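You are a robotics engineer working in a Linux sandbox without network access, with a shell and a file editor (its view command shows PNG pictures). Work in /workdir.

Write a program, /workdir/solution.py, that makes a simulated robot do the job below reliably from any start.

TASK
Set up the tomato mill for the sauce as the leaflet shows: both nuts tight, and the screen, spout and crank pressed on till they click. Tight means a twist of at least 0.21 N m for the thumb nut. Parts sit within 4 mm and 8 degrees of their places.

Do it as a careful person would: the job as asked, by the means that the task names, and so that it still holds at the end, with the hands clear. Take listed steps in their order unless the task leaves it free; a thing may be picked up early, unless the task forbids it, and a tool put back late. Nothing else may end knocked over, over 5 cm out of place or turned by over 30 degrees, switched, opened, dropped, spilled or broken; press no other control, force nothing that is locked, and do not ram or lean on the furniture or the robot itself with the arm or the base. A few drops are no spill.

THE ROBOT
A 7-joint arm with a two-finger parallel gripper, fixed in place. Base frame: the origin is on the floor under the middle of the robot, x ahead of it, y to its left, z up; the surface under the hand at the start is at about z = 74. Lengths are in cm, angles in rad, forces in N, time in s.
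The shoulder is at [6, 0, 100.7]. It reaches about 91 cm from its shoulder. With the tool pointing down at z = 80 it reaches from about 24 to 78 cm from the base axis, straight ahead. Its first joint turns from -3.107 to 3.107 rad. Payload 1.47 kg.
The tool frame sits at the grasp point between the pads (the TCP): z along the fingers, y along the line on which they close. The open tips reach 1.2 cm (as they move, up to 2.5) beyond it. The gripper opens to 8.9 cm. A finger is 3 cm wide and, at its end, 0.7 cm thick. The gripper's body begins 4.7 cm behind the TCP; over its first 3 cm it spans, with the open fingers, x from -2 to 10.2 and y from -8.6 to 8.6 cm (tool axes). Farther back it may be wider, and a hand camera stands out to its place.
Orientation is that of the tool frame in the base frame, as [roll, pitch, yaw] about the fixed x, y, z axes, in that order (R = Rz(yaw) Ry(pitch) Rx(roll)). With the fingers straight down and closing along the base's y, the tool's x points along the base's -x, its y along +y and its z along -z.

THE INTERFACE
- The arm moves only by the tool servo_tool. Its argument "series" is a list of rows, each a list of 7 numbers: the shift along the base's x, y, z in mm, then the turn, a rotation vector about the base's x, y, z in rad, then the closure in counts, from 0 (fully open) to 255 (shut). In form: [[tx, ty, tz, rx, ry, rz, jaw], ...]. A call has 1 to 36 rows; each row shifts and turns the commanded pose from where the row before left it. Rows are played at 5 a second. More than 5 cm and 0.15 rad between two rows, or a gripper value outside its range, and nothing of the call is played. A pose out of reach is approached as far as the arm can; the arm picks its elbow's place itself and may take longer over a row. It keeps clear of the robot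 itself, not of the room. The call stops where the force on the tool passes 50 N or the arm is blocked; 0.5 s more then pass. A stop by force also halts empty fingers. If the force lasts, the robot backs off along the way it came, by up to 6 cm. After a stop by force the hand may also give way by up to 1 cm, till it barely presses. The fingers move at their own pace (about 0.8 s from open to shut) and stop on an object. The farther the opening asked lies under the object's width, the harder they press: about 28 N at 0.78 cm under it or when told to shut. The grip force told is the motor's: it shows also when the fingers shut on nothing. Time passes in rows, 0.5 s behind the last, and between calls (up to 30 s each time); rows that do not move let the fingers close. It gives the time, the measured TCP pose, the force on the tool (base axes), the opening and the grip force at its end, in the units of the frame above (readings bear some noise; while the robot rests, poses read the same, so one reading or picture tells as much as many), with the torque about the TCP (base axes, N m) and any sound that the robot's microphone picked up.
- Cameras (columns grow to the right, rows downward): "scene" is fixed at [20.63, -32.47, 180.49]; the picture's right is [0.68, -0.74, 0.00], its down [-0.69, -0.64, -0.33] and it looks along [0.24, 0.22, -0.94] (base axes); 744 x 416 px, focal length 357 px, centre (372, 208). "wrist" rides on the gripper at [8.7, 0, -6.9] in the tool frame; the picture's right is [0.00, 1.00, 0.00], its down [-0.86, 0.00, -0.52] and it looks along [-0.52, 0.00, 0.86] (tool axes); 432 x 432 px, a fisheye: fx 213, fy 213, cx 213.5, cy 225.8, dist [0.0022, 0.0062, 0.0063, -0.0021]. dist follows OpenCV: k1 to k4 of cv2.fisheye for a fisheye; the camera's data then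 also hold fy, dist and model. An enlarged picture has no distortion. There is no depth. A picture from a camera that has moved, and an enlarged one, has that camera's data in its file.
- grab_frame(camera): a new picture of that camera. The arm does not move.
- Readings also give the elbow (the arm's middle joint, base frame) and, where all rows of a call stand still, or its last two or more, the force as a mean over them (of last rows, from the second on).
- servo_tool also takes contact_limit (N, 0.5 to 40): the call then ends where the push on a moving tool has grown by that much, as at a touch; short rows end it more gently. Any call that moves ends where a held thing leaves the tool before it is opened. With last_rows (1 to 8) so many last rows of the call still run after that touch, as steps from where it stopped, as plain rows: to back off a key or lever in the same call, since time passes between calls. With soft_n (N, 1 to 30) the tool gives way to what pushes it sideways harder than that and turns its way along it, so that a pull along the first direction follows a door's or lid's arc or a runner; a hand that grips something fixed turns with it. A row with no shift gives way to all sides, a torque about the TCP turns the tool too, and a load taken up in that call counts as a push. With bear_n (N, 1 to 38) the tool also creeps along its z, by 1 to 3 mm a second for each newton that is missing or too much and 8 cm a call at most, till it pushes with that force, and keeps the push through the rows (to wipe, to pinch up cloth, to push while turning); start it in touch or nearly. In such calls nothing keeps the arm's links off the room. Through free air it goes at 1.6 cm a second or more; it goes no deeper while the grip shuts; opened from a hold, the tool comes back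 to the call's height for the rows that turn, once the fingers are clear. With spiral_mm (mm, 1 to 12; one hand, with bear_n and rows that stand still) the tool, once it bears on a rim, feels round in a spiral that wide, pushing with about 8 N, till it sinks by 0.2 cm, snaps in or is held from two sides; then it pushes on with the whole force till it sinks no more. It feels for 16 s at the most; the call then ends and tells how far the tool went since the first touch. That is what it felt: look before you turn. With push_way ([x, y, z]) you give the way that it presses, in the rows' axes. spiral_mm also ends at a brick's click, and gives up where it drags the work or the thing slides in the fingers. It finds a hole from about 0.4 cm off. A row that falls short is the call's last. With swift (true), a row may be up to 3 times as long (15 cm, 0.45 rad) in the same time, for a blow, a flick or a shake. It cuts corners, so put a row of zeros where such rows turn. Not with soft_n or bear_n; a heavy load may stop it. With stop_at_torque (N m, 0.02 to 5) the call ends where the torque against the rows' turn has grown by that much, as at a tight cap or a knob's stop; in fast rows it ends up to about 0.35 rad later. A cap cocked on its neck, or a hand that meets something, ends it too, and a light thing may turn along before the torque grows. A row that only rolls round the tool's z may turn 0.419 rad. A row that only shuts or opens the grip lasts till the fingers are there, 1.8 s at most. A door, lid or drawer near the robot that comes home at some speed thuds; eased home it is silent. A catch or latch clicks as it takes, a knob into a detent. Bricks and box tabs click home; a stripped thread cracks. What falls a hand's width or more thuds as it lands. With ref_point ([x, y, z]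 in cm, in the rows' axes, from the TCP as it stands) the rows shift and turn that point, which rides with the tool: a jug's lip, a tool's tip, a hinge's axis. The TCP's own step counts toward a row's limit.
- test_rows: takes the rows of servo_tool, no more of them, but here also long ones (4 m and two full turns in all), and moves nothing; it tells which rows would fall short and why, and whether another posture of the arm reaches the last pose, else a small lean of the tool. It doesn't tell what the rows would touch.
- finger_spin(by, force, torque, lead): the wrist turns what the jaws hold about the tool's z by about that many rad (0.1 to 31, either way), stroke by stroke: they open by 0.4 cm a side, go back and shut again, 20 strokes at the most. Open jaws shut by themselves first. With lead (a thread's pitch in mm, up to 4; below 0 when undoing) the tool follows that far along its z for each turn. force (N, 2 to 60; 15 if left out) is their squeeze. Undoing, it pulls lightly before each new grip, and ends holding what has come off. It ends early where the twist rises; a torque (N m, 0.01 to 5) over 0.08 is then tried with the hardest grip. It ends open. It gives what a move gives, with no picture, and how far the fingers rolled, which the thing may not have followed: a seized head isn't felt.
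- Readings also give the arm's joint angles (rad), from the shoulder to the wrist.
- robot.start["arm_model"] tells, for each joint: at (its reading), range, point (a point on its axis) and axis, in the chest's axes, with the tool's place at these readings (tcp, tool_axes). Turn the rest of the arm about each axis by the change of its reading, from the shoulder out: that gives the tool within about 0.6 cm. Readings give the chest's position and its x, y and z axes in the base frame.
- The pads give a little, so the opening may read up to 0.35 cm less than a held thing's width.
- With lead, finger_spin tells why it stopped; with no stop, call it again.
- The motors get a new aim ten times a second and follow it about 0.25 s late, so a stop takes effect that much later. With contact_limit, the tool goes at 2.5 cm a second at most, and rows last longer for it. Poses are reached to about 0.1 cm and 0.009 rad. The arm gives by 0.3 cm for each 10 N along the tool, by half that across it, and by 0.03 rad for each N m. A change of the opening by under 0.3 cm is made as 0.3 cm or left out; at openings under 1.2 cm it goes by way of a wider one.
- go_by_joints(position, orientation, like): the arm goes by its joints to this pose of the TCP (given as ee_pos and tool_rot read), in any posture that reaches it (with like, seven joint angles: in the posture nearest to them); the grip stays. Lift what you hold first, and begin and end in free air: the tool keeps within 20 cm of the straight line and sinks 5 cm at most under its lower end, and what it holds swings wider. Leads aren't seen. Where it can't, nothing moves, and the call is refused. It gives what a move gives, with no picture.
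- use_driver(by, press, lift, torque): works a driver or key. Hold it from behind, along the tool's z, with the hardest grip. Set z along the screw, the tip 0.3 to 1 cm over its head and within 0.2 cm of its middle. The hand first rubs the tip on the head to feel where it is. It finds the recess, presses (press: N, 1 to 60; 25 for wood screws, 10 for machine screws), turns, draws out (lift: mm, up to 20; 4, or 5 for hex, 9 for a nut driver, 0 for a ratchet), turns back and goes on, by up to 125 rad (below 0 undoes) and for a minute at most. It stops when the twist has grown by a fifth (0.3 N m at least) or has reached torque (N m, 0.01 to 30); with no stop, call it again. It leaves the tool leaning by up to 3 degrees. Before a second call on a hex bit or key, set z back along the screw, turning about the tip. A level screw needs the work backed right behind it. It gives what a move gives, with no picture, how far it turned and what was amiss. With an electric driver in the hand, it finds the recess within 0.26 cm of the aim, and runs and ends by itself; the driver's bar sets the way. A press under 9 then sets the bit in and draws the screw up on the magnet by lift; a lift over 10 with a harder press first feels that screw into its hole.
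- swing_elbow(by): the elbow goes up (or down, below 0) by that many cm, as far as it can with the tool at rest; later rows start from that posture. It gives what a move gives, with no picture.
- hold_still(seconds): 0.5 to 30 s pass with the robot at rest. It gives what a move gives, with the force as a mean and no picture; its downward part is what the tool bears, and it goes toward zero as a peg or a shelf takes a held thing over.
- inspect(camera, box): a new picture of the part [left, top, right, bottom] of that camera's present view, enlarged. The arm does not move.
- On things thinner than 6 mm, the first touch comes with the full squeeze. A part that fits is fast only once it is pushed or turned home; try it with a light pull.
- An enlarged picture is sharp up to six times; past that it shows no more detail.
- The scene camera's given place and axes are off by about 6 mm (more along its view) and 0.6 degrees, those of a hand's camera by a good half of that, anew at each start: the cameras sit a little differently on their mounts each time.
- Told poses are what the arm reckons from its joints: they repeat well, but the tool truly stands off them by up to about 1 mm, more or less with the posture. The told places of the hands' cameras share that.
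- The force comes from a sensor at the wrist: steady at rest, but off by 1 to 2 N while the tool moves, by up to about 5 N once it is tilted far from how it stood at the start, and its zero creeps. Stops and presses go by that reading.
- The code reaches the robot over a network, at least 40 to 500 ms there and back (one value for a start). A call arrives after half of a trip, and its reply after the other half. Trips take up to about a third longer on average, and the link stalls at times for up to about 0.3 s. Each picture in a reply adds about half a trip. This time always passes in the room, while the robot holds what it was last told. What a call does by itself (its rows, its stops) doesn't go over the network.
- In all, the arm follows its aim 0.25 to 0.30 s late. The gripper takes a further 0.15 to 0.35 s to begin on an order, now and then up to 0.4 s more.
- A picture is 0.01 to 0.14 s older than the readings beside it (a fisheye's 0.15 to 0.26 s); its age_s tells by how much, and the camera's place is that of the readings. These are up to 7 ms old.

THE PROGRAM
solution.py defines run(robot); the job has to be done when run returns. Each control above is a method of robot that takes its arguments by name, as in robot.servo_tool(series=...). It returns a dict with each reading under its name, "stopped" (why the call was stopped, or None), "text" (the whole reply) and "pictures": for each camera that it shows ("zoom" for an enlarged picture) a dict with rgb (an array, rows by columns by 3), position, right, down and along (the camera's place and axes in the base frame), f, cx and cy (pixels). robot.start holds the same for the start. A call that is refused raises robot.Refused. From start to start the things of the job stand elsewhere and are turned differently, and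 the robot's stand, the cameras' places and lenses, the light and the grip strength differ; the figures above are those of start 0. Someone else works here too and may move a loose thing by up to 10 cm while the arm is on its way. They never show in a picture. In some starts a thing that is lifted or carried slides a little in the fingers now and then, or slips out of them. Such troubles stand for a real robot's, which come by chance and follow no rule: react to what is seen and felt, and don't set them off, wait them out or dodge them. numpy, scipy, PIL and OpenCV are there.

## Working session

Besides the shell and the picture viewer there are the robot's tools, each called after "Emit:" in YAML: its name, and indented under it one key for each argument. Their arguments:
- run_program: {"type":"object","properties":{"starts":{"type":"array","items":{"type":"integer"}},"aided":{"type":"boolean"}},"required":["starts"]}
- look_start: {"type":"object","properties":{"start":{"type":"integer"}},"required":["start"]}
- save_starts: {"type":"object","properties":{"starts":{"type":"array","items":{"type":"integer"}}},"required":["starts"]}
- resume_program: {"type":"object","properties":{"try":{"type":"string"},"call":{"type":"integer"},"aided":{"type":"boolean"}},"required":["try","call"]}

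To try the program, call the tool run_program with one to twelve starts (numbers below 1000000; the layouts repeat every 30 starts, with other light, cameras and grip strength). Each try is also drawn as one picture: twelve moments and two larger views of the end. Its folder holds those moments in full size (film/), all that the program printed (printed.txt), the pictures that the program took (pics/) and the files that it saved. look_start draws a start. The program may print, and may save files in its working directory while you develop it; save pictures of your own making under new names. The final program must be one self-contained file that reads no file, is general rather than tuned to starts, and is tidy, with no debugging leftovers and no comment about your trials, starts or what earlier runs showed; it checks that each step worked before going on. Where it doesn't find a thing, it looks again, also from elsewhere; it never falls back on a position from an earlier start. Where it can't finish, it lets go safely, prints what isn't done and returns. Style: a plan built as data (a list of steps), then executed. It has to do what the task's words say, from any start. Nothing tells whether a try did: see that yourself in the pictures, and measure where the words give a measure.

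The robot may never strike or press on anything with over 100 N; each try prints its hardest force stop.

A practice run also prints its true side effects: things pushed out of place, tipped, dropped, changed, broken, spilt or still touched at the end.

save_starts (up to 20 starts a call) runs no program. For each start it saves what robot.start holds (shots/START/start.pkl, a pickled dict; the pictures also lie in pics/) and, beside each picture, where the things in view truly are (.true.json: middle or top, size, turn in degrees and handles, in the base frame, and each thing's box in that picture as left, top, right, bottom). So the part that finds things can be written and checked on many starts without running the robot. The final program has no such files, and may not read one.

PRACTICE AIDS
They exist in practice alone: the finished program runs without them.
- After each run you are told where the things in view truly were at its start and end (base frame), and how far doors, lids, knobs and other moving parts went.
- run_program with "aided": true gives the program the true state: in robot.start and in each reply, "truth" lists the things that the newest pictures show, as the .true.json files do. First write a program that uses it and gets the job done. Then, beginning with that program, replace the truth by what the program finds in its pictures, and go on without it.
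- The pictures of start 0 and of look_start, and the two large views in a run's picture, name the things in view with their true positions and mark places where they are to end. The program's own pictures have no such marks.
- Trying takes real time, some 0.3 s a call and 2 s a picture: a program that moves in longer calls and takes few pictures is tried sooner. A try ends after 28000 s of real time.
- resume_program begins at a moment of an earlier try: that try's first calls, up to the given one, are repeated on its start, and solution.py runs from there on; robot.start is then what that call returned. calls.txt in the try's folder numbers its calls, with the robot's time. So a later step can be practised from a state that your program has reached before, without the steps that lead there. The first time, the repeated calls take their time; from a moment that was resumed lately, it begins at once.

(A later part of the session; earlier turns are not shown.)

```bash
cd /workdir/dev; wc -l src/*; cat src/8_work*
```

```text
    19 src/0_head.py
   196 src/1_geom.py
   147 src/2_models.py
   343 src/3_see.py
   179 src/4_arm.py
   163 src/5_bench.py
   193 src/6_survey.py
   104 src/7_grip.py
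   699 src/8_work.py
   141 src/9_dbg.py
  2184 total
# ---------------------------------------------------------------- the work

STROKE, NUT_OPENING, TIGHT = 0.92, 3.55, 0.31
HARDEST_PUSH, PUSH_IN_GRIP, BRAKE = 42.0, 18.0, 16.0
LET_FALL = 0.45


@dataclass(eq=False)
class Step:
    """Puts a part at `seat` in its parent's frame, along `way`, from `run` cm off; at `sight` cm it is aimed afresh.
    The fingers take it on till `stop` cm from the seat and must get it `within` so many, then press with `push`.
    What is left to do then is for `finish`. A part that `locks` has to click or get tight."""
    part: str
    parent: str
    seat: tuple
    way: np.ndarray
    run: float
    sight: float
    stop: float = -0.4
    within: float = 0.25
    push: float = 0.0
    finish: object = None
    locks: bool = False


class Handler:
    """Picks a step's part up, measures it and lays it down.
    `drift` is how the mill is seen to stand off its place from the present stance."""

    def __init__(self, bench, step):
        self.bench, self.arm, self.camera, self.step = bench, bench.arm, bench.camera, step
        self.name, self.kind = step.part, kind_of(step.part)
        self.drift, self.stances = np.eye(4), {}

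    def fail(self, words):
        raise Trouble(words.format(self.name), self.name)

    @property
    def seat(self):
        return self.drift @ self.bench.poses[self.step.parent] @ frame(self.step.seat)

    @property
    def way(self):
        return self.seat[:3, :3] @ self.step.way

    @property
    def part(self):
        if self.bench.held == self.name:
            return self.arm.tool @ self.bench.in_hand
        return self.drift @ self.bench.poses[self.name]

    @property
    def left(self):
        """How far the part still is from its seat, along the way."""
        return (self.seat[:3, 3] - self.part[:3, 3]) @ self.way

    @property
    def astray(self):
        """How far the part is off the line that leads to its seat."""
        return np.linalg.norm(cross(self.seat[:3, 3] - self.part[:3, 3], self.way))

    @property
    def at_mill(self):
        return self.step.parent in self.bench.mill and self.astray < 2 and -1 < self.left < self.step.run

    def points(self, kind, pose):
        return carry(pose, SKINS[kind][::3])

    def lined_up(self, pose, target):
        """The target pose, spun about the part's own axis so as to be nearest to `pose`."""
        if self.kind not in SPINS:
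            return target
        have, want = pose[:3, :3] @ SPINS[self.kind], target[:3, :3] @ SPINS[self.kind]
        tilt = unit(cross(have, want) + 1e-12) * np.arccos(np.clip(have @ want, -1, 1))
        return frame(target[:3, 3], turn(tilt) @ pose[:3, :3])

    def tools_for(self, pose, in_hand):
        """The tool poses that hold the part in that pose or in one as good."""
        return [spin @ inverse(in_hand) for spin in spins_of(self.kind, pose, in_hand[2, :3])]

    def placing(self, in_hand, width, cloud):
        """The best stance for seating the part as it lies in the hand."""
        step, bench = self.step, self.bench
        distances = step.run, step.sight, step.stop if step.push else max(step.stop, 0)
        paths = [[shifted(tool, -self.way * distance) for distance in distances]
                 for tool in self.tools_for(self.seat, in_hand)]
        mark = self.seat[:3, 3] - self.way
        return best_stance(bench, paths, width + 0.8, cloud,
                           drawback=lambda path: 2.0 * (self.kind == "nut" and bench.hides(mark, path[1])))

    def seating(self, grip):
        """The best stance for seating the part in that grip, with the loose parts left aside."""
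        if grip not in self.stances:
            cloud = self.bench.cloud([self.name, *self.bench.loose])
            self.stances[grip] = self.placing(inverse(grip.tool), grip.width, cloud)
        return self.stances[grip]

    def lays(self, in_hand, width, look):
        """Whether the part, held so, can be let go in that way on the bare table or just over it."""
        return any(lean_of(tool) < 1.05 and hand_room(tool, width, np.empty((0, 3))) > 0.08
                   for tool in self.tools_for(shifted(look.rest, (TABLE + LET_FALL) * EZ), in_hand))

    def choose(self, pose, look=None):
        """The best grip for picking the part up from that pose and seating it, or else laying it down in the given way,
        with the stance for picking."""
        best, least = None, np.inf
        cloud = np.vstack([self.bench.cloud([self.name]), carry(pose, SKINS[self.kind])])
        for grip in sorted(GRIPS[self.kind], key=lambda grip: grip.cost):
            paths = map(approach, self.tools_for(pose, inverse(grip.tool)))
            pick = best_stance(self.bench, paths, grip.opening, cloud, least - grip.cost)
            if pick and (self.lays(inverse(grip.tool), grip.opening, look) if look else self.seating(grip)):
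                cost = grip.cost + pick.cost + (0.0 if look else self.seating(grip).cost)
                if cost < least:
                    best, least = (grip, pick), cost
        return best

    def handy(self, pose):
        """Whether the part can be seated from that pose or, if that is not a usual one, be set right."""
        usual = LOOKS[self.kind][0]
        ready = self.step.parent in self.bench.mill and pose[2, :3] @ usual.rest[2, :3] > 0.99
        return self.choose(pose, None if ready else usual)

    def blocks(self, grip, name, pose, room=1.2):
        """Whether the hand or the part, on their way to the seat, would come near that other thing in that pose."""
        points, path = self.points(kind_of(name), pose), self.seating(grip).path
        tree = cKDTree(points)
        return any(hand_room(tool, grip.opening, points) < room
                   or tree.query(self.points(self.kind, tool @ inverse(grip.tool)))[0].min() < room
                   for tool in (*path, shifted(path[0], 4 * EZ), backed(path[-1], 4)))

    def pick(self):
        """Takes the part in a grip for seating it. What is in the way is set aside; a part that cannot be reached
        in such a grip is first laid down where it can."""
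        bench = self.bench
        if self.name not in bench.poses:
            self.fail("the {} has been lost sight of")
        for _ in range(4):
            choice = self.choose(bench.poses[self.name])
            if not choice:
                self.move(self.handy)
                continue
            blockers = [name for name in bench.loose
                        if name != self.name and self.blocks(choice[0], name, bench.poses[name])]
            if not blockers:
                return self.take(*choice)
            Handler(bench, STEPS[blockers[0]]).move(lambda pose: not self.blocks(choice[0], blockers[0], pose, 3.0))
        self.fail("the way for the {} cannot be cleared")

    def spot(self):
        """Measures the part where it lies; one that has been moved may lie less evenly."""
        bench, pose = self.bench, self.bench.poses[self.name]
        uneven = np.array([0.04, 0.01, 0.01]) * (3 if self.name in bench.moved else 1)
        match = bench.matches(self.name, [pose], [self.camera.zoom(self.points(self.kind, pose), 1.2)],
                              (0.5, 0.5, *uneven, 0.04), (0.6, 0.35, 0.2, 0.1, 0.06))[0]
        if match.share < 0.36:
            self.fail("the {} is not where it was")
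        bench.poses[self.name] = match.pose

    def grasp(self, grip, stance):
        bench, arm = self.bench, self.arm
        bench.open_up(grip.opening, stance.path[:2])
        bench.travel(stance.path[0], stance.postures[0])
        arm.rest()
        tool = stance.path[-1]
        for stand_off in (4.5, 0.0):
            self.spot()
            tool = self.lined_up(tool @ inverse(grip.tool), bench.poses[self.name]) @ grip.tool
            if not stand_off:
                arm.jaws(grip.opening)
            free = arm.line(backed(tool, stand_off), 0.5, contact_limit=5)
            if not free and np.linalg.norm((arm.tool - tool)[:3, 3]) > 0.3:
                self.fail("the hand met something on its way to the {}")
        arm.jaws(0)
        if abs(arm.width - grip.width) > 0.5:
            self.fail("the {} is not between the fingers")
        bench.held, bench.held_width, bench.in_hand = self.name, grip.width, inverse(arm.tool) @ bench.poses[self.name]
        bench.moved.add(self.name)
        bench.mill.discard(self.name)

    def take(self, grip, stance):
        """Grasps the part and lifts it, or draws it off the mill."""
        bench, arm = self.bench, self.arm
        mounted = self.name in bench.mill
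        self.grasp(grip, stance)
        tool = arm.aim
        out = (self.left - self.step.run) * self.way if mounted else 6 * unit(EZ - tool[:3, 2])
        if not arm.line(shifted(tool, out), 0.5, contact_limit=15) and bench.holding:
            arm.line(tool, 0.5, contact_limit=4)
            bench.held = None
            self.fail("the {} did not come along")
        self.feel()

    def feel(self):
        if not self.bench.holding:
            self.fail("the {} has slipped out of the fingers")

    def measure_held(self):
        """Finds the part in the fingers, where it may have slid down or swung. Tells how far that has taken it
        off its line, which is without end if it is not seen."""
        bench, tool, before = self.bench, self.arm.tool, self.points(self.kind, self.part)
        self.feel()
        picture, screens = self.camera.zoom(before, 1.0), bench.bodies([self.name])
        pads = tool @ frame((0, 0, 1.2), turn(EY * np.arctan2(-tool[2, 0], -tool[2, 2])))
        small = self.kind in ("nut", "bush")
        slack = (0.05, 0.1, 0.2, 0.01, 0.02, 0.01) if small else (0.2, 0.1, 0.2, 0.01, 0.06, 0.01)

        def match(pose):
            return fit(bench.group(self.name), pose, [picture], slack, pads, (0.4, 0.25, 0.15, 0.08, 0.06), screens)

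        best = match(self.part)
        for good, aside, count in ((0.66, (0,), 4), (0.45, (-0.6, 0, 0.6), 7)):
            if best.share < good:
                moves = product(aside, np.arange(count) * 0.45, (0,) if small else (0, 0.12, -0.12))
                guesses = (pads @ frame((x, 0, z), turn(EY * swing)) @ inverse(pads) @ self.part
                           for x, z, swing in moves)
                best = max(best, match(max(map(match, guesses), key=share_of).pose), key=share_of)
        if best.share < 0.4:
            return np.inf
        bench.in_hand = inverse(tool) @ best.pose
        return np.linalg.norm(np.cross(self.points(self.kind, self.part) - before, self.way), axis=1).max()

    def move(self, suits):
        choices = (self.choose(self.bench.poses[self.name], look) for look in LOOKS[self.kind])
        self.take(*next(filter(None, choices), None) or self.fail("no grip on the {} is in reach"))
        self.lay_down(suits)

    def free_places(self, suits):
        """Poses on the bare table that suit, the nearest first, each with the stance for laying the held part there."""
        bench, arm = self.bench, self.arm
        cloud = bench.cloud([self.name])
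        tree, shoulder = cKDTree(cloud[:, :2]), arm.chain.shoulder
        places = sorted(patch(shoulder, 68, 4.0),
                        key=lambda place: apart(place, self.part[:3, 3]) + 2 * abs(apart(place, shoulder) - 48))
        looks = [look for look in LOOKS[self.kind] if self.lays(bench.in_hand, arm.width + 1, look)]
        for look, place in product(looks, places):
            for yaw in np.arange(12 if look.yaws > 1 else 1) * np.pi / 6:
                pose = upright(*place[:2], TABLE, yaw) @ look.rest
                outline = self.points(self.kind, pose)[::4]
                if (not bench.in_area(outline, 6).all()
                        or tree.query(outline[:, :2], distance_upper_bound=4)[0].min() < 3):
                    continue
                tools = self.tools_for(shifted(pose, LET_FALL * EZ), bench.in_hand)
                stance = best_stance(bench, map(approach, tools), arm.width + 1, cloud, 8.0)
                if stance and suits(pose):
                    yield pose, stance
                    break

    def lay_down(self, suits):
        """Lays the held part on a free place, one that suits if there is any."""
        bench, arm = self.bench, self.arm
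        for pose, stance in islice(chain(self.free_places(suits), self.free_places(lambda pose: True)), 0, 9, 3):
            bench.travel(stance.path[0], stance.postures[0])
            arm.rest()
            self.measure_held()
            tool = self.lined_up(self.part, pose) @ inverse(bench.in_hand)
            if arm.line(shifted(tool, 3 * EZ), 0.5, contact_limit=4):
                arm.line(shifted(tool, -0.4 * EZ), 0.2, contact_limit=3)
            self.feel()
            if self.part[2, 3] - pose[2, 3] < 1.2:
                laid = frame((*self.part[:2, 3], pose[2, 3]), pose[:3, :3])
                bench.poses[self.name], bench.held = self.lined_up(self.part, laid), None
                log('PARKED', self.name, pose_str(pose))  #DBG
                return self.open_and_withdraw()
            arm.line(stance.path[0])
        self.fail("there is no free place for the {}")

    def open_and_withdraw(self):
        self.arm.jaws(self.arm.width + 1.0)
        self.withdraw()

    def withdraw(self):
        arm = self.arm
        arm.line(backed(arm.aim, 4.0), 1.0)
        if arm.chain.solve(backed(arm.aim, 4.0), arm.joints) is not None:
            arm.line(backed(arm.aim, 4.0))

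    def back_out(self):
        """Takes the held part off the mill, if it has got there."""
        if self.at_mill:
            self.arm.line(shifted(self.arm.aim, (self.left - self.step.run) * self.way), 0.5, contact_limit=25)

    def recover(self):
        """Frees the hand after a trouble and finds out where the part is now."""
        bench = self.bench
        if bench.holding:
            self.back_out()
            return self.lay_down(self.handy)
        place = middle_of(self.name, self.part) if bench.held else None
        bench.held = None
        self.open_and_withdraw()
        bench.open_up(self.arm.width)
        self.find(place)

    def find(self, place=None):
        bench = self.bench
        line = [shifted(self.seat, -distance * self.way) for distance in np.arange(0, self.step.run, 1.2)]
        bench.mill.discard(self.name)
        look_again(bench, self.name, place, line if self.step.parent in bench.mill else ())
        if self.at_mill:
            bench.mill.add(self.name)


class Fitter(Handler):
    """Carries out one step."""

    def __init__(self, bench, step):
        super().__init__(bench, step)
        self.idle, self.heard, self.tight = np.zeros(3), len(bench.arm.clicks), False

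    @property
    def push(self):
        return (self.idle - self.arm.force) @ self.way
< truncated lines 325-402 >
...self.step
        stance = self.placing(bench.in_hand, arm.width, bench.cloud([self.name]))
        if stance is None:
            self.fail("the {} cannot be brought to its seat in this grip")
        bench.travel(stance.path[0], stance.postures[0])
        self.sight()
        if step.run > step.sight:
            arm.line(self.aim_at(step.run))
            if not arm.line(self.aim_at(step.sight), 0.5, contact_limit=6):
                self.fail("the {} met something before its seat")
            self.sight()
        arm.line(self.aim_at(step.sight))
        self.idle, self.heard = arm.force, len(arm.clicks)

    def straighten(self):
        """Grasps a part that hangs loose on the mill and lifts it back onto its line."""
        self.grasp(*self.choose(self.part) or self.fail("no grip on the {} is in reach"))
        self.arm.line(self.aim_at(max(self.left, 0)), 0.3)
        self.idle = self.arm.force

    def put(self):
        self.enter()
        self.press(self.step.push)
        self.release()
        self.open_and_withdraw()
        self.check()

    def slide(self, distance, force):
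        """Goes on along the way till the part is that far from its seat or the force has grown so much."""
        return self.arm.line(shifted(self.arm.aim, (self.left - distance) * self.way), 0.2, contact_limit=force)

    def enter(self):
        """Slides the part on. One that has shifted in the fingers is aimed afresh; where it bears on a rim,
        the hand feels round for the hole."""
        arm, step = self.arm, self.step
        for _ in range(4):
            if self.slide(0.5 if step.push else step.stop, 5) and step.push:
                self.slide(step.stop, step.push)
            if any(self.clicks):
                return
            if self.measure_held() > 0.3:
                log('REAIM')  #DBG
                arm.line(shifted(arm.aim, (self.left - step.sight) * self.way), 0.5)
                self.sight()
                arm.line(self.aim_at(step.sight))
            elif self.left < step.within:
                return
            else:
                arm.play([np.zeros(6)] * 3, bear_n=8, spiral_mm=4, push_way=self.way.tolist())
                arm.aim = shifted(arm.tool, max(self.push, 0) / 20 * self.way)
                self.ease()
        self.fail("the {} does not go in")

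    def press(self, force):
        """Pushes along the way, a little harder each time, till a click is heard or the force is reached.
        After a click the push stays on, since the least pull may undo the fit behind it."""
        arm = self.arm
        if force:
            for _ in range(20):
                enough = self.locked or self.push > force or self.left < -0.5
                if enough or not arm.line(shifted(arm.aim, 0.2 * self.way)):
                    break
            if not self.locked:
                self.ease()

    def ease(self):
        """Takes the push off."""
        arm = self.arm
        arm.line(shifted(arm.aim, min((arm.tool - arm.aim)[:3, 3] @ self.way, 0) * self.way), 0.5)

    def release(self):
        """Books the part as lying on the mill's line, as far along as the hand has brought it."""
        pose = self.lined_up(self.part, shifted(self.seat, -max(self.left, 0) * self.way))
        self.bench.poses[self.name], self.bench.held = inverse(self.drift) @ pose, None
        self.bench.mill.add(self.name)
        self.drift = np.eye(4)

    def check(self):
        """Measures where the part sits on the mill. The crank may hang askew till it has clicked."""
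        bench = self.bench
        bench.open_up(self.arm.width)
        self.measure_mill()
        level = abs(upright(0, 0, 0, -heading(self.part))[:3, :3] @ self.way)
        sags = (0, -0.08) if self.kind == "crank" and not self.locked else (0,)
        match = bench.matches(self.name, [self.part @ frame(axes=turn(EY * sag)) for sag in sags],
                              [self.camera.zoom(self.points(self.kind, self.part))],
                              np.r_[0.08 + 0.2 * level, 0.02, 0.03, 0.01], (0.4, 0.25, 0.15, 0.08, 0.06))[0]
        bench.poses[self.name], self.drift = inverse(self.drift) @ match.pose, np.eye(4)
        log('CHECK', self.name, match.share, twist_of(inverse(self.seat) @ self.part)[:3]); truth_log(bench, self.name, match.pose)  #DBG
        if match.share < (0.33 if self.kind in ("crank", "pusher", "nut") else 0.5):
            self.fail("the {} is not seen in its place")

    def take_off(self):
        self.move(self.handy)
        if self.kind == "crank":
            Fitter(self.bench, STEPS["worm"]).draw_back()

    def shove(self, force):
        """Pushes the part home by its outer end, with the side of the shut fingers."""
        bench, arm = self.bench, self.arm
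        core = SKINS[self.kind][np.hypot(*SKINS[self.kind][:, 1:].T) < 1.5]
        reach = (core @ -self.step.way).max() + FINGER_BREADTH / 2
        below = -0.7 if self.kind == "bush" else 1.7
        paths = []
        for roll, back in product(LEANS, (0, np.pi)):
            axes = turn(EX * roll) @ DOWN @ turn(EZ * back)
            place = -(self.left + reach + 0.7) * self.step.way + (below - tip_reach(0)) * axes[:, 2]
            tool = self.seat @ frame(place, axes)
            paths.append([backed(tool, 6), shifted(tool, self.left * self.way), tool])
        stance = best_stance(bench, paths, 0, bench.cloud([self.name]),
                             drawback=lambda path: float(path[0][:3, 0] @ self.way > 0))
        self.reach_in(stance, 0)
        self.idle = arm.force
        bench.held, bench.in_hand = self.name, inverse(shifted(stance.path[-1], 0.7 * self.way)) @ self.part
        self.slide(-1.0, min(force, 8))
        self.press(force)
        self.release()
        arm.line(shifted(arm.aim, -0.8 * self.way))
        self.withdraw()

    def reach_in(self, stance, width):
        """Takes the empty hand, with that opening, into the stance."""
        if stance is None:
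            self.fail("the {} is out of reach")
        self.arm.jaws(width)
        self.bench.travel(stance.path[0], stance.postures[0])
        if not self.arm.line(stance.path[-1], 0.5, contact_limit=5):
            self.fail("the hand met something on its way to the {}")

    def push_in(self):
        self.shove(7)

    def click_on(self):
        self.shove(HARDEST_PUSH)

    def draw_back(self):
        """Draws the worm against its stop by the end of its shaft."""
        bench, arm = self.bench, self.arm
        bush = carry(inverse(self.seat), bench.poses["bush"][:3, 3])
        end = bush[0] - 0.9 - FINGER_BREADTH / 2, 0, 0
        paths = [approach(self.seat @ grip.tool) for grip in grips(end, 1.0, (0.7,), rolls=LEANS)]
        stance = best_stance(bench, paths, 2.5, bench.cloud())
        self.reach_in(stance, 2.5)
        arm.jaws(0)
        arm.line(shifted(arm.aim, 1.8 * self.way), 0.2, contact_limit=4)
        self.ease()
        self.open_and_withdraw()

    def pinch_on(self):
        """For the crank. The worm would give way to a plain push, so one fingertip bears on the bush and brakes
        the shaft, while the other closes on the hub."""
        bench, arm = self.bench, self.arm
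        bush = carry(inverse(self.seat), bench.poses["bush"][:3, 3])
        toe, slant = np.array([bush[0] - 0.25, 0, 0]), turn(EY * -0.25)
        home = (toe[0] + 2.0) / slant[0, 0]

        def pose(width, roll, side):
            axes = turn(EX * roll) @ slant @ DOWN @ turn(EZ * side)
            tips = toe + turn(EX * roll) @ (1.1 * EZ - width / 2 * slant[:, 0])
            return self.seat @ frame(tips - tip_reach(width) * axes[:, 2], axes)

        widths = home + max(self.left, 0) + np.arange(0.7, -0.8, -0.32)
        options = {(roll, side): [backed(pose(widths[0], roll, side), distance) for distance in (6, 0.8)]
                   for roll, side in product(LEANS, (np.pi / 2, -np.pi / 2))}
        stance = best_stance(bench, options.values(), widths[0], bench.cloud())
        self.reach_in(stance, widths[0])
        arm.rest()
        choice = next(key for key, path in options.items() if path is stance.path)
        idle, down = arm.force, self.seat[:3, :3] @ turn(EX * choice[0]) @ -EZ
        arm.line(pose(widths[0], *choice), 0.3, contact_limit=5)
        for _ in range(8):
            missing = BRAKE - (idle - arm.force) @ down
            if missing < 2:
                break
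            arm.line(shifted(arm.aim, min(missing / 50, 0.3) * down))
        load = (arm.aim - pose(widths[0], *choice))[:3, 3] + 0.3 * self.way
        for width in widths[1:]:
            arm.set_jaws(width)
            arm.line(shifted(pose(width, *choice), load))
            arm.rest()
            log('x', width - home, arm.width - home, (arm.force - idle) @ self.seat[:3, :3], carry(inverse(self.seat), carry(arm.tool, [(0, s * arm.width / 2, tip_reach(arm.width)) for s in (-1, 1)])).round(2).tolist(), self.locked)  #DBG
            if self.locked:
                break
        arm.line(shifted(arm.aim, -0.3 * self.way))
        arm.line(shifted(pose(width, *choice), -0.3 * down - 0.3 * self.way))
        self.withdraw()
        bench.poses[self.name] = self.seat

    def tighten(self):
        """Winds the nut down in strokes that keep clear of the housing, and draws it tight."""
        bench, arm = self.bench, self.arm
        options = []
        for yaw in (np.pi / 2, -np.pi / 2):
            middle = self.seat @ frame((0.7 + tip_reach(2.7)) * EZ, turn(EZ * yaw) @ DOWN)
            postures = arm.chain.follow([backed(middle, 7), rolled(middle, -STROKE / 2), rolled(middle, STROKE / 2)])
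            if postures:
                options.append((abs(postures[0][6]), middle, postures[0]))
        if not options:
            self.fail("the {} is out of reach")
        _, middle, posture = min(options, key=lambda option: option[0])
        bench.travel(backed(middle, 7), posture)
        arm.set_jaws(NUT_OPENING + 0.4)
        if not (arm.line(backed(middle, 3)) and arm.line(middle, 0.3, contact_limit=5)):
            self.fail("the hand met something on its way to the {}")
        arm.jaws(0)
        for _ in range(30):
            if arm.width < NUT_OPENING - 0.4:
                middle = shifted(middle, 0.6 * (arm.tool - middle)[:3, 3] @ arm.tool[:3, 1] * arm.tool[:3, 1])
            arm.jaws(NUT_OPENING)
            arm.line(rolled(middle, STROKE / 2))
            free = all(arm.strokes(4, STROKE, NUT_OPENING, 0.15) for _ in range(3))
            self.tight = not free and self.draw_tight(middle)
            if self.tight:
                bench.poses[self.name] = self.seat
                break
        arm.jaws(NUT_OPENING)
        arm.line(middle)
        self.withdraw()

    def draw_tight(self, middle):
        """One slow stroke, which ends once the twist stays high; tells whether it did."""
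        arm, twists = self.arm, [0.0, 0.0]
        arm.jaws(NUT_OPENING)
        arm.line(rolled(middle, -STROKE / 2))
        arm.jaws(0)
        for roll in np.linspace(-0.45, 0.5, 20) * STROKE:
            arm.line(rolled(middle, roll))
            twists.append(-arm.torque @ middle[:3, 2])
            tight = np.median(twists[-3:]) > TIGHT
            if tight or (len(twists) > 7 and max(twists) < 0.1):
                break
        log('TWIST', np.round(twists[-5:], 2), tight)  #DBG
        return tight


PLAN = [
    Step("bowl", "base", (8.7, 0, 1.4), -EZ, 2.5, 2.5),
    Step("cup", "base", (18.3, 0, 1.4), -EZ, 2.5, 2.5),
    Step("housing", "base", (0, 0, 12.55), -EZ, 4.0, 4.0),
    Step("far nut", "base", (0, 5.8, 9.68), -EZ, 5.0, 2.3, 0.1, 0.95, finish=Fitter.tighten, locks=True),
    Step("near nut", "base", (0, -5.8, 9.68), -EZ, 5.0, 2.3, 0.1, 0.95, finish=Fitter.tighten, locks=True),
    Step("worm", "housing", (-3.2, 0, 0), -EX, 15.8, 8.5, 5.1, 5.4, finish=Fitter.push_in),
    Step("screen", "housing", (2.8, 0, 0), -EX, 12.4, 2.3, -0.4, 0.8, PUSH_IN_GRIP, Fitter.click_on, True),
    Step("spout", "screen", (11.2, 0, 0), -EX, 3.0, 3.0, -0.4, 0.8, PUSH_IN_GRIP, Fitter.click_on, True),
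    Step("bush", "housing", (-7.05, 0, 0), EX, 5.0, 5.0, finish=Fitter.push_in),
    Step("crank", "housing", (-8.2, 0, 0), EX, 3.0, 3.0, 0.1, 0.8, finish=Fitter.pinch_on, locks=True),
    Step("hopper", "housing", (0, 0, 3.72), -EZ, 3.3, 3.3, within=0.3),
    Step("pusher", "hopper", (0, 0, -0.6), -EZ, 9.5, 3.6),
]
STEPS = {step.part: step for step in PLAN}
TO_FIND = ["hopper", "rack", "bowl", "cup", "rest", "housing", "pusher", "far nut", "near nut"]
TO_REVIEW = ["bowl", "cup", "spout", "screen", "crank"]


def carry_out(fitter, action):
    """Does the action; after a trouble, finds out how things stand and goes on from there."""
    bench, name = fitter.bench, None
    for count in range(7):
        try:
            if name:
                bench.arm.rest()
                fitter.drift, fitter.stances = np.eye(4), {}
                Handler(bench, STEPS[bench.held or name]).recover()
            if count == 3:
                for other in bench.loose:
                    look_again(bench, other)
            return (fitter.attempt if name else action)()
        except (Trouble, bench.arm.robot.Refused) as trouble:
            print(f"{fitter.name}: {trouble}")
            log('TROUBLE', trouble); bench.arm.rest(); snap(bench, f'trouble{bench.arm.robot.n}'); save_state(bench, f't{bench.arm.robot.n}')  #DBG
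            name = trouble.part if getattr(trouble, "part", None) in STEPS else fitter.name
    raise Hopeless(f"the {fitter.name} could not be fitted")


def give_up(bench):
    """Lays down what the hand holds and takes the hand away."""
    arm = bench.arm
    with suppress(Trouble, arm.robot.Refused):
        if bench.holding:
            handler = Handler(bench, STEPS[bench.held])
            handler.back_out()
            handler.lay_down(lambda pose: True)
    with suppress(arm.robot.Refused):
        if bench.holding:
            arm.line(shifted(arm.aim, (TABLE - arm.aim[2, 3]) * EZ), 0.5, contact_limit=4)
        arm.jaws(arm.width + 1.0)
        arm.line(backed(arm.aim, 6.0), 0.5, contact_limit=8)


def run(robot):
    robot = Spy(robot)  #DBG
    bench, fitters, undone = Bench(robot), {}, [step.part for step in PLAN]
    try:
        find_base(bench)
        survey(bench, TO_FIND)
        for step in PLAN:
            save_state(bench, PLAN.index(step)); log('== step', step.part)  #DBG
            fitter = fitters[step.part] = Fitter(bench, step)
            carry_out(fitter, fitter.attempt)
            undone.remove(step.part)
        save_state(bench, 12); log('== review')  #DBG
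        for name in TO_REVIEW:
            undone.append(name)
            carry_out(fitters[name], fitters[name].review)
            undone.remove(name)
        log('ALL DONE')  #DBG
        print("The mill is set up.")
    except Exception as trouble:
        give_up(bench)
        print(f"Stopped: {trouble}. Not done: {', '.join(undone)}.")
```

```bash
cd /workdir/dev; cat src/5_bench* src/7_grip*
```

```text
# ---------------------------------------------------------------- the bench

DOWN = np.diag([1.0, -1.0, -1.0])
OVER_LOOSE_THINGS = TABLE + 13
LONGEST_SWING, EASY_ELBOW = np.array([1.2] * 6 + [3.0]), 2.6
DETOURS = [(-2, 0), (-4, 0), (-7, 0), (0, 5), (0, -5), (3, 0), (-4, 9), (-4, -9),
           (-10, 0), (6, 0), (2, 12), (2, -12), (-14, 0)]


def kind_of(name):
    return name.split()[-1]


class Bench:
    """Knows where the things are and takes the hand about among them."""

    def __init__(self, robot):
        self.arm = Arm(robot)
        self.camera = Camera(self.arm)
        self.poses, self.mill, self.moved = {}, {"base"}, set()
        self.held, self.in_hand, self.held_width = None, None, 0.0

    @property
    def holding(self):
        return bool(self.held) and self.arm.width > 0.5 * self.held_width

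    def holder_of(self, name):
        """The holder on which the part still lies, or None."""
        return next((holder for holder, parts in CRADLED.items() if name in parts and name not in self.moved), None)

    @property
    def loose(self):
        """The parts that stand on the bare table."""
        return [name for name in self.poses
                if name not in (*self.mill, *CRADLED, "leaflet", self.held) and not self.holder_of(name)]

    def group(self, name):
        """The thing with all that still lies on it, as (kind, pose in the group)."""
        parts = [(part, place) for part, place in CRADLED.get(name, {}).items() if part not in self.moved]
        return [(kind_of(name), np.eye(4)), *parts]

    def bodies(self, without=()):
        return [(kind_of(name), pose) for name, pose in self.poses.items() if name not in without]

    def cloud(self, without=()):
        return np.vstack([np.empty((0, 3))] + [carry(pose, SKINS[kind]) for kind, pose in self.bodies(without)])

    def in_area(self, points, margin=0.0):
        places = carry(inverse(self.poses["base"]), points)[..., :2]
        return ((places > WORK_AREA[0] + margin) & (places < WORK_AREA[1] - margin)).all(-1)

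    def matches(self, name, guesses, pictures, slack, reaches):
        """The fits of the thing from all the guesses, the best first; `slack` is in level axes with the thing's
        heading. The worm may have rolled any way."""
        rolls = np.arange(6) * np.pi / 3 if name == "worm" else [0]
        slack = np.add(slack, (0, 0, 0, len(rolls) > 1, 0, 0))
        return sorted((fit(self.group(name), pose @ frame(axes=turn(EX * roll)), pictures, slack,
                           upright(*pose[:3, 3], heading(pose)), reaches, self.bodies([name]))
                       for pose, roll in product(guesses, rolls)), key=share_of, reverse=True)

    def credible(self, name, pose, pictures):
        """Whether the thing can be in that pose: over the table, fairly in view, and not the double of another."""
        body = kind_of(name), pose
        points = carry(pose, SKINS[body[0]])
        seen, whole = (sum(len(picture.outline([body], 0.3, screens)[0]) for picture in pictures)
                       for screens in (self.bodies([name]), ()))
        shared = cKDTree(self.cloud([name])).query(points, distance_upper_bound=0.3)[0] < 0.3
        return points[:, 2].min() > TABLE - 0.8 and seen > 0.3 * whole and shared.mean() < 0.7

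    def hides(self, point, tool):
        """Whether the mill hides the point from the camera with the tool in that pose."""
        eye = (tool @ self.camera.mount)[:3, 3]
        backs = ((SHAPES[kind_of(name)], inverse(self.poses[name])) for name in self.mill if name != "base")
        return any(shape.hides(carry(back, [point]), carry(back, eye), 0.3)[0] for shape, back in backs)

    def azimuth(self, point):
        out = point - self.arm.chain.shoulder
        return np.arctan2(out[1], out[0])

    def load(self):
        """Points on the fingertips and on what they hold, in the tool frame."""
        tips = np.array([(0, 0, tip_reach(self.arm.width))])
        return np.vstack([tips, carry(self.in_hand, SKINS[kind_of(self.held)][::5])]) if self.held else tips

    def open_up(self, least, tools=()):
        """Opens the fingers, for a freer view, as far as there is room here and in those poses."""
        cloud = self.cloud()
        widths = (width for width in (WIDEST, 7.0, 5.0)
                  if width > least and all(hand_room(tool, width, cloud) > 1.2 for tool in (self.arm.tool, *tools)))
        self.arm.jaws(next(widths, least))

    def raised(self, tool, level):
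        """Poses over this one with all of the load above the level, the plainest first."""
        sideways, leaning = turn(EZ * self.azimuth(tool[:3, 3])), bool(tool[2, 2] > -0.98)
        for righting in (0.0, 0.6)[:1 + leaning]:
            pose = frame(tool[:3, 3], turn(righting * cross(tool[:3, 2], -EZ)) @ tool[:3, :3])
            rise = max(0.0, level - carry(pose, self.load())[:, 2].min())
            slant = rise * tool[:3, 2] * (1, 1, 0) / min(tool[2, 2], -0.7)
            for shift in [np.zeros(3)] + [slant] * leaning + [sideways @ (x, y, 0) for x, y in DETOURS]:
                yield shifted(pose, shift + rise * EZ)

    def route(self, goal, posture):
        """Postures that lead to the goal, over raised waypoints where the direct way is not clear."""
        arm, cloud, load = self.arm, self.cloud([self.held]), self.load()
        tree = cKDTree(cloud)

        def room(tool):
            return min(hand_room(tool, arm.width, cloud),
                       tree.query(carry(tool, load), distance_upper_bound=3)[0].min())

        ends, end_rooms = np.array([arm.tool[:3, 3], goal[:3, 3]]), np.array([room(arm.tool), room(goal)])

        def clear(first, last, care):
            for joints in np.linspace(first, last, int(abs(last - first).max() / 0.06) + 4)[1:-1]:
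                tool = arm.chain.forward(joints)[0]
                off = tool[:3, 3] - ends
                floor = OVER_LOOSE_THINGS - 4 + 2 * care - 2 * max(0.0, 8 - np.hypot(*off.T[:2]).min())
                wanted = min(2.0, *(0.8 * end_rooms + 0.15 * np.linalg.norm(off, axis=1)))
                if carry(tool, load)[:, 2].min() < floor or room(tool) < min(wanted, care * wanted):
                    return False
            return True

        def way_out(tool, joints, level, care):
            if carry(tool, load)[:, 2].min() > level - 0.3:
                return joints
            others = (arm.chain.solve(pose, joints) for pose in self.raised(tool, level))
            others = sorted((other for other in others if other is not None and abs(other[6] - joints[6]) < 1.5),
                            key=lambda other: other[3] > max(joints[3], EASY_ELBOW))
            return next((other for other in others if clear(joints, other, care)), None)

        for care, level in product((1.0, 0.4), (0, *(OVER_LOOSE_THINGS + np.arange(1, 32, 5)))):
            first, last = way_out(arm.tool, arm.joints, level, care), way_out(goal, posture, level, care)
            if first is not None and last is not None and clear(first, last, care):
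                DBGROUTE.append((care, level))  #DBG
                return [first, last, posture]
        raise Trouble("there is no clear way for the hand")

    def travel(self, goal, posture):
        arm = self.arm
        route = [arm.joints, *self.route(goal, posture)]
        stops = [joints for first, last in zip(route, route[1:]) if last is not first
                 for joints in np.linspace(first, last, int((abs(last - first) / LONGEST_SWING).max()) + 2)[1:]]
        for joints in stops:
            if not arm.swing(goal if joints is stops[-1] else arm.chain.forward(joints)[0], joints):
                raise Trouble(f"the arm was stopped on its way: {arm.reply['stopped']}")

    def vantage(self, point, distance, yaw, tilt=0.0):
        """The tool pose from which the camera, on the side `yaw` of the hand, looks at the point.
        With a tilt of 0 the tool is upright, with 0.54 the camera looks straight down."""
        axes = turn(EZ * yaw) @ turn(EY * -tilt) @ DOWN
        mount = self.camera.mount
        return frame(point - axes @ (mount[:3, 3] + distance * mount[:3, 2]), axes)

    def visit(self, tools):
        """Goes to the first of the poses that is in reach and in free air; tells whether there was one."""
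        cloud = self.cloud([self.held])
        for tool in tools:
            postures = self.arm.chain.follow([tool])
            if postures and hand_room(tool, self.arm.width, cloud) > 2.5:
                self.travel(tool, postures[0])
                self.arm.rest()
                return True
        return False
# ---------------------------------------------------------------- choosing grips

@dataclass(eq=False)
class Grip:
    """The tool's pose in the part's frame, the width held, the opening to come with, and how much it is shunned."""
    tool: np.ndarray
    width: float
    opening: float
    cost: float


def grips(point, width, depths, spare=1.6, pitches=(0,), rolls=(0,), yaw=0.0, cost=0.0, back_cost=0.0):
    """Grips from above that close along the part's y, with the tips `depth` past the point.
    The camera is on the side of +x, or, at `back_cost`, on the other."""
    found = []
    for depth, pitch, roll, back in product(depths, pitches, rolls, (0, 1)):
        axes = turn(EZ * yaw) @ turn(EX * roll) @ turn(EY * pitch) @ DOWN @ turn(EZ * np.pi * back)
        tool = frame(np.add(point, (depth - tip_reach(width)) * axes[:, 2]), axes)
        found.append(Grip(tool, width, min(width + spare, WIDEST),
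                          cost + back * back_cost + 2 * abs(depth - depths[0]) + 3 * abs(pitch)))
    return found


LEANS = (0, 0.2, -0.2, 0.4, -0.4)
# The steeply slanted grips serve to set a toppled part right.
GRIPS = {
    "bowl": grips((0, 4.21, 4.96), 0.58, (2.0,), 2.4, LEANS[:3]),
    "cup": grips((0, 0, 4.96), 5.6, (2.2,), 1.8, LEANS[:3]) + grips((0, 2.4, 4.96), 0.8, (2.0,), 1.6, cost=2)
    + grips((0, 0, 3.5), 5.6, (1.0,), 1.8, (0.65, 0.8, 0.95)) + grips((0, 0, 2.2), 5.6, (0.8,), 1.8, (2.2, 2.35, 2.5)),
    "housing": grips(ORIGIN, 5.8, (0.9,), 1.8, LEANS[:3], (0, 0.15, -0.15)),
    "nut": grips((0, 0, 2), 2.6, (1.65, 1.1), 1.8, LEANS) + grips((0, 0, 1.3), 2.6, (0.1,), 1.8, (0.8, 0.9))
    + grips((0, 0, 0.3), 2.6, (0.62,), 1.8, (2.25, 2.35)),
    "worm": [grip for x, pitches in ((3.9, LEANS[:3]), (4.4, (-0.2, -0.3, -0.4)), (5.0, (-0.3, -0.4)))
             for grip in grips((x, 0, 0), 4.66, (0.9, 0.6), 1.4, pitches, back_cost=2)],
    "screen": grips((1.6, 0, 0), 6.8, (1.0, 0.7), 1.6, LEANS[:3], back_cost=2),
    "spout": [grip for x in (2.1, 2.6) for grip in grips((x, 0, 0), 3.6, (0.7, 0.45, 0.2), 1.4, LEANS, back_cost=2)]
    + grips((2.1, 0, 0), 3.6, (0.6,), 1.4, (0.8, -0.8)),
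    "bush": grips((-0.8, 0, 0), 2.2, (0.42,), 1.4, yaw=np.pi, back_cost=2)
    + grips((-0.45, 0, -1.2), 2.2, (0.0,), 1.4, (-0.8,)) + grips((-0.72, 0, -0.26), 2.2, (0.0,), 1.4, (-0.5,)),
    "crank": [grip for lean, down, depths in ((1.05, 3.5, (0.7, 0.1)), (0.92, 3.8, (0.7, 0.0)),
                                              (0.79, 4.15, (0.7, -0.1)), (1.56, 3.8, (0.5,)), (1.8, 3.8, (0.3,)))
              for grip in grips((-1.58, 0, -down), 0.44, depths, 1.2, (-lean,), yaw=np.pi / 2, cost=-3 * lean)],
    "hopper": grips((0, 5.72, 7.4), 0.56, (1.6,), 1.8, (*LEANS[:3], 0.45, -0.45)),
    "pusher": grips((0, 0, 10.8), 2.38, (2.8,), 2.0, LEANS[:3]) + grips((0, 0, 8.5), 2.38, (0.3,), 2.0, (0.85, 1.0)),
}
SPINS = {"bowl": EZ, "cup": EZ, "nut": EZ, "hopper": EZ, "pusher": EZ,
         "worm": EX, "screen": EX, "spout": EX, "bush": EX}


@dataclass
class Stance:
    """A tool pose at work, the poses that lead to it, the first of them first, and the postures for those."""
    path: list
    postures: list
    cost: float


def lean_of(tool):
    return np.arccos(np.clip(-tool[2, 2], -1, 1))


def backed(tool, distance):
    return shifted(tool, -distance * tool[:3, 2])


def rolled(tool, angle):
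    return tool @ upright(0, 0, 0, angle)


def spins_of(kind, pose, under):
    """The poses that serve as well as this one; a lying part keeps its side `under` roughly down."""
    if kind not in SPINS:
        return [pose]
    axis, down = SPINS[kind], -pose[2, :3]
    if abs(axis @ down) > 0.5:
        angles = np.arange(24) * np.pi / 12
    else:
        angles = np.arctan2(axis @ cross(under, down), cross(axis, under) @ cross(axis, down)) + np.arange(-6, 7) * 0.1
    return [pose @ frame(axes=turn(axis * angle)) for angle in angles]


def best_stance(bench, paths, width, cloud, most=np.inf, drawback=lambda path: 0.0):
    """Of the tool paths, the one with the best mix of upright hand, room and easy posture."""
    best = Stance([], [], most)
    options = [(4 * lean_of(path[-1]) ** 2 + drawback(path), path) for path in paths]
    for cost, path in sorted(options, key=lambda item: item[0]):
        if cost >= best.cost or lean_of(path[-1]) > 1.1:
            break
        near = cloud[np.linalg.norm(cloud - path[-1][:3, 3], axis=1) < 32]
        room = min(hand_room(tool, width, near, 2.0) for tool in path[::-1])
        cost += 0.5 / max(room, 0.01) - 0.25
        postures = room > 0.08 and cost < best.cost and bench.arm.chain.follow([path[0], path[-1]])
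        if postures:
            joints = postures[-1]
            cost += 0.5 * abs(joints[2]) + 0.05 * joints[6] ** 2 + 2 * max(0.0, 0.9 - joints[3])
            if cost < best.cost:
                best = Stance(path, postures, cost)
    return best if best.path else None


def approach(tool):
    """The way down to a grip, from where the part is seen well."""
    rise = (OVER_LOOSE_THINGS + 2 - tool[2, 3]) / max(-tool[2, 2], 0.75)
    return [backed(tool, distance) for distance in (rise if rise > 7 else 4.5, 4.0, 1.5, 0.0)]
```

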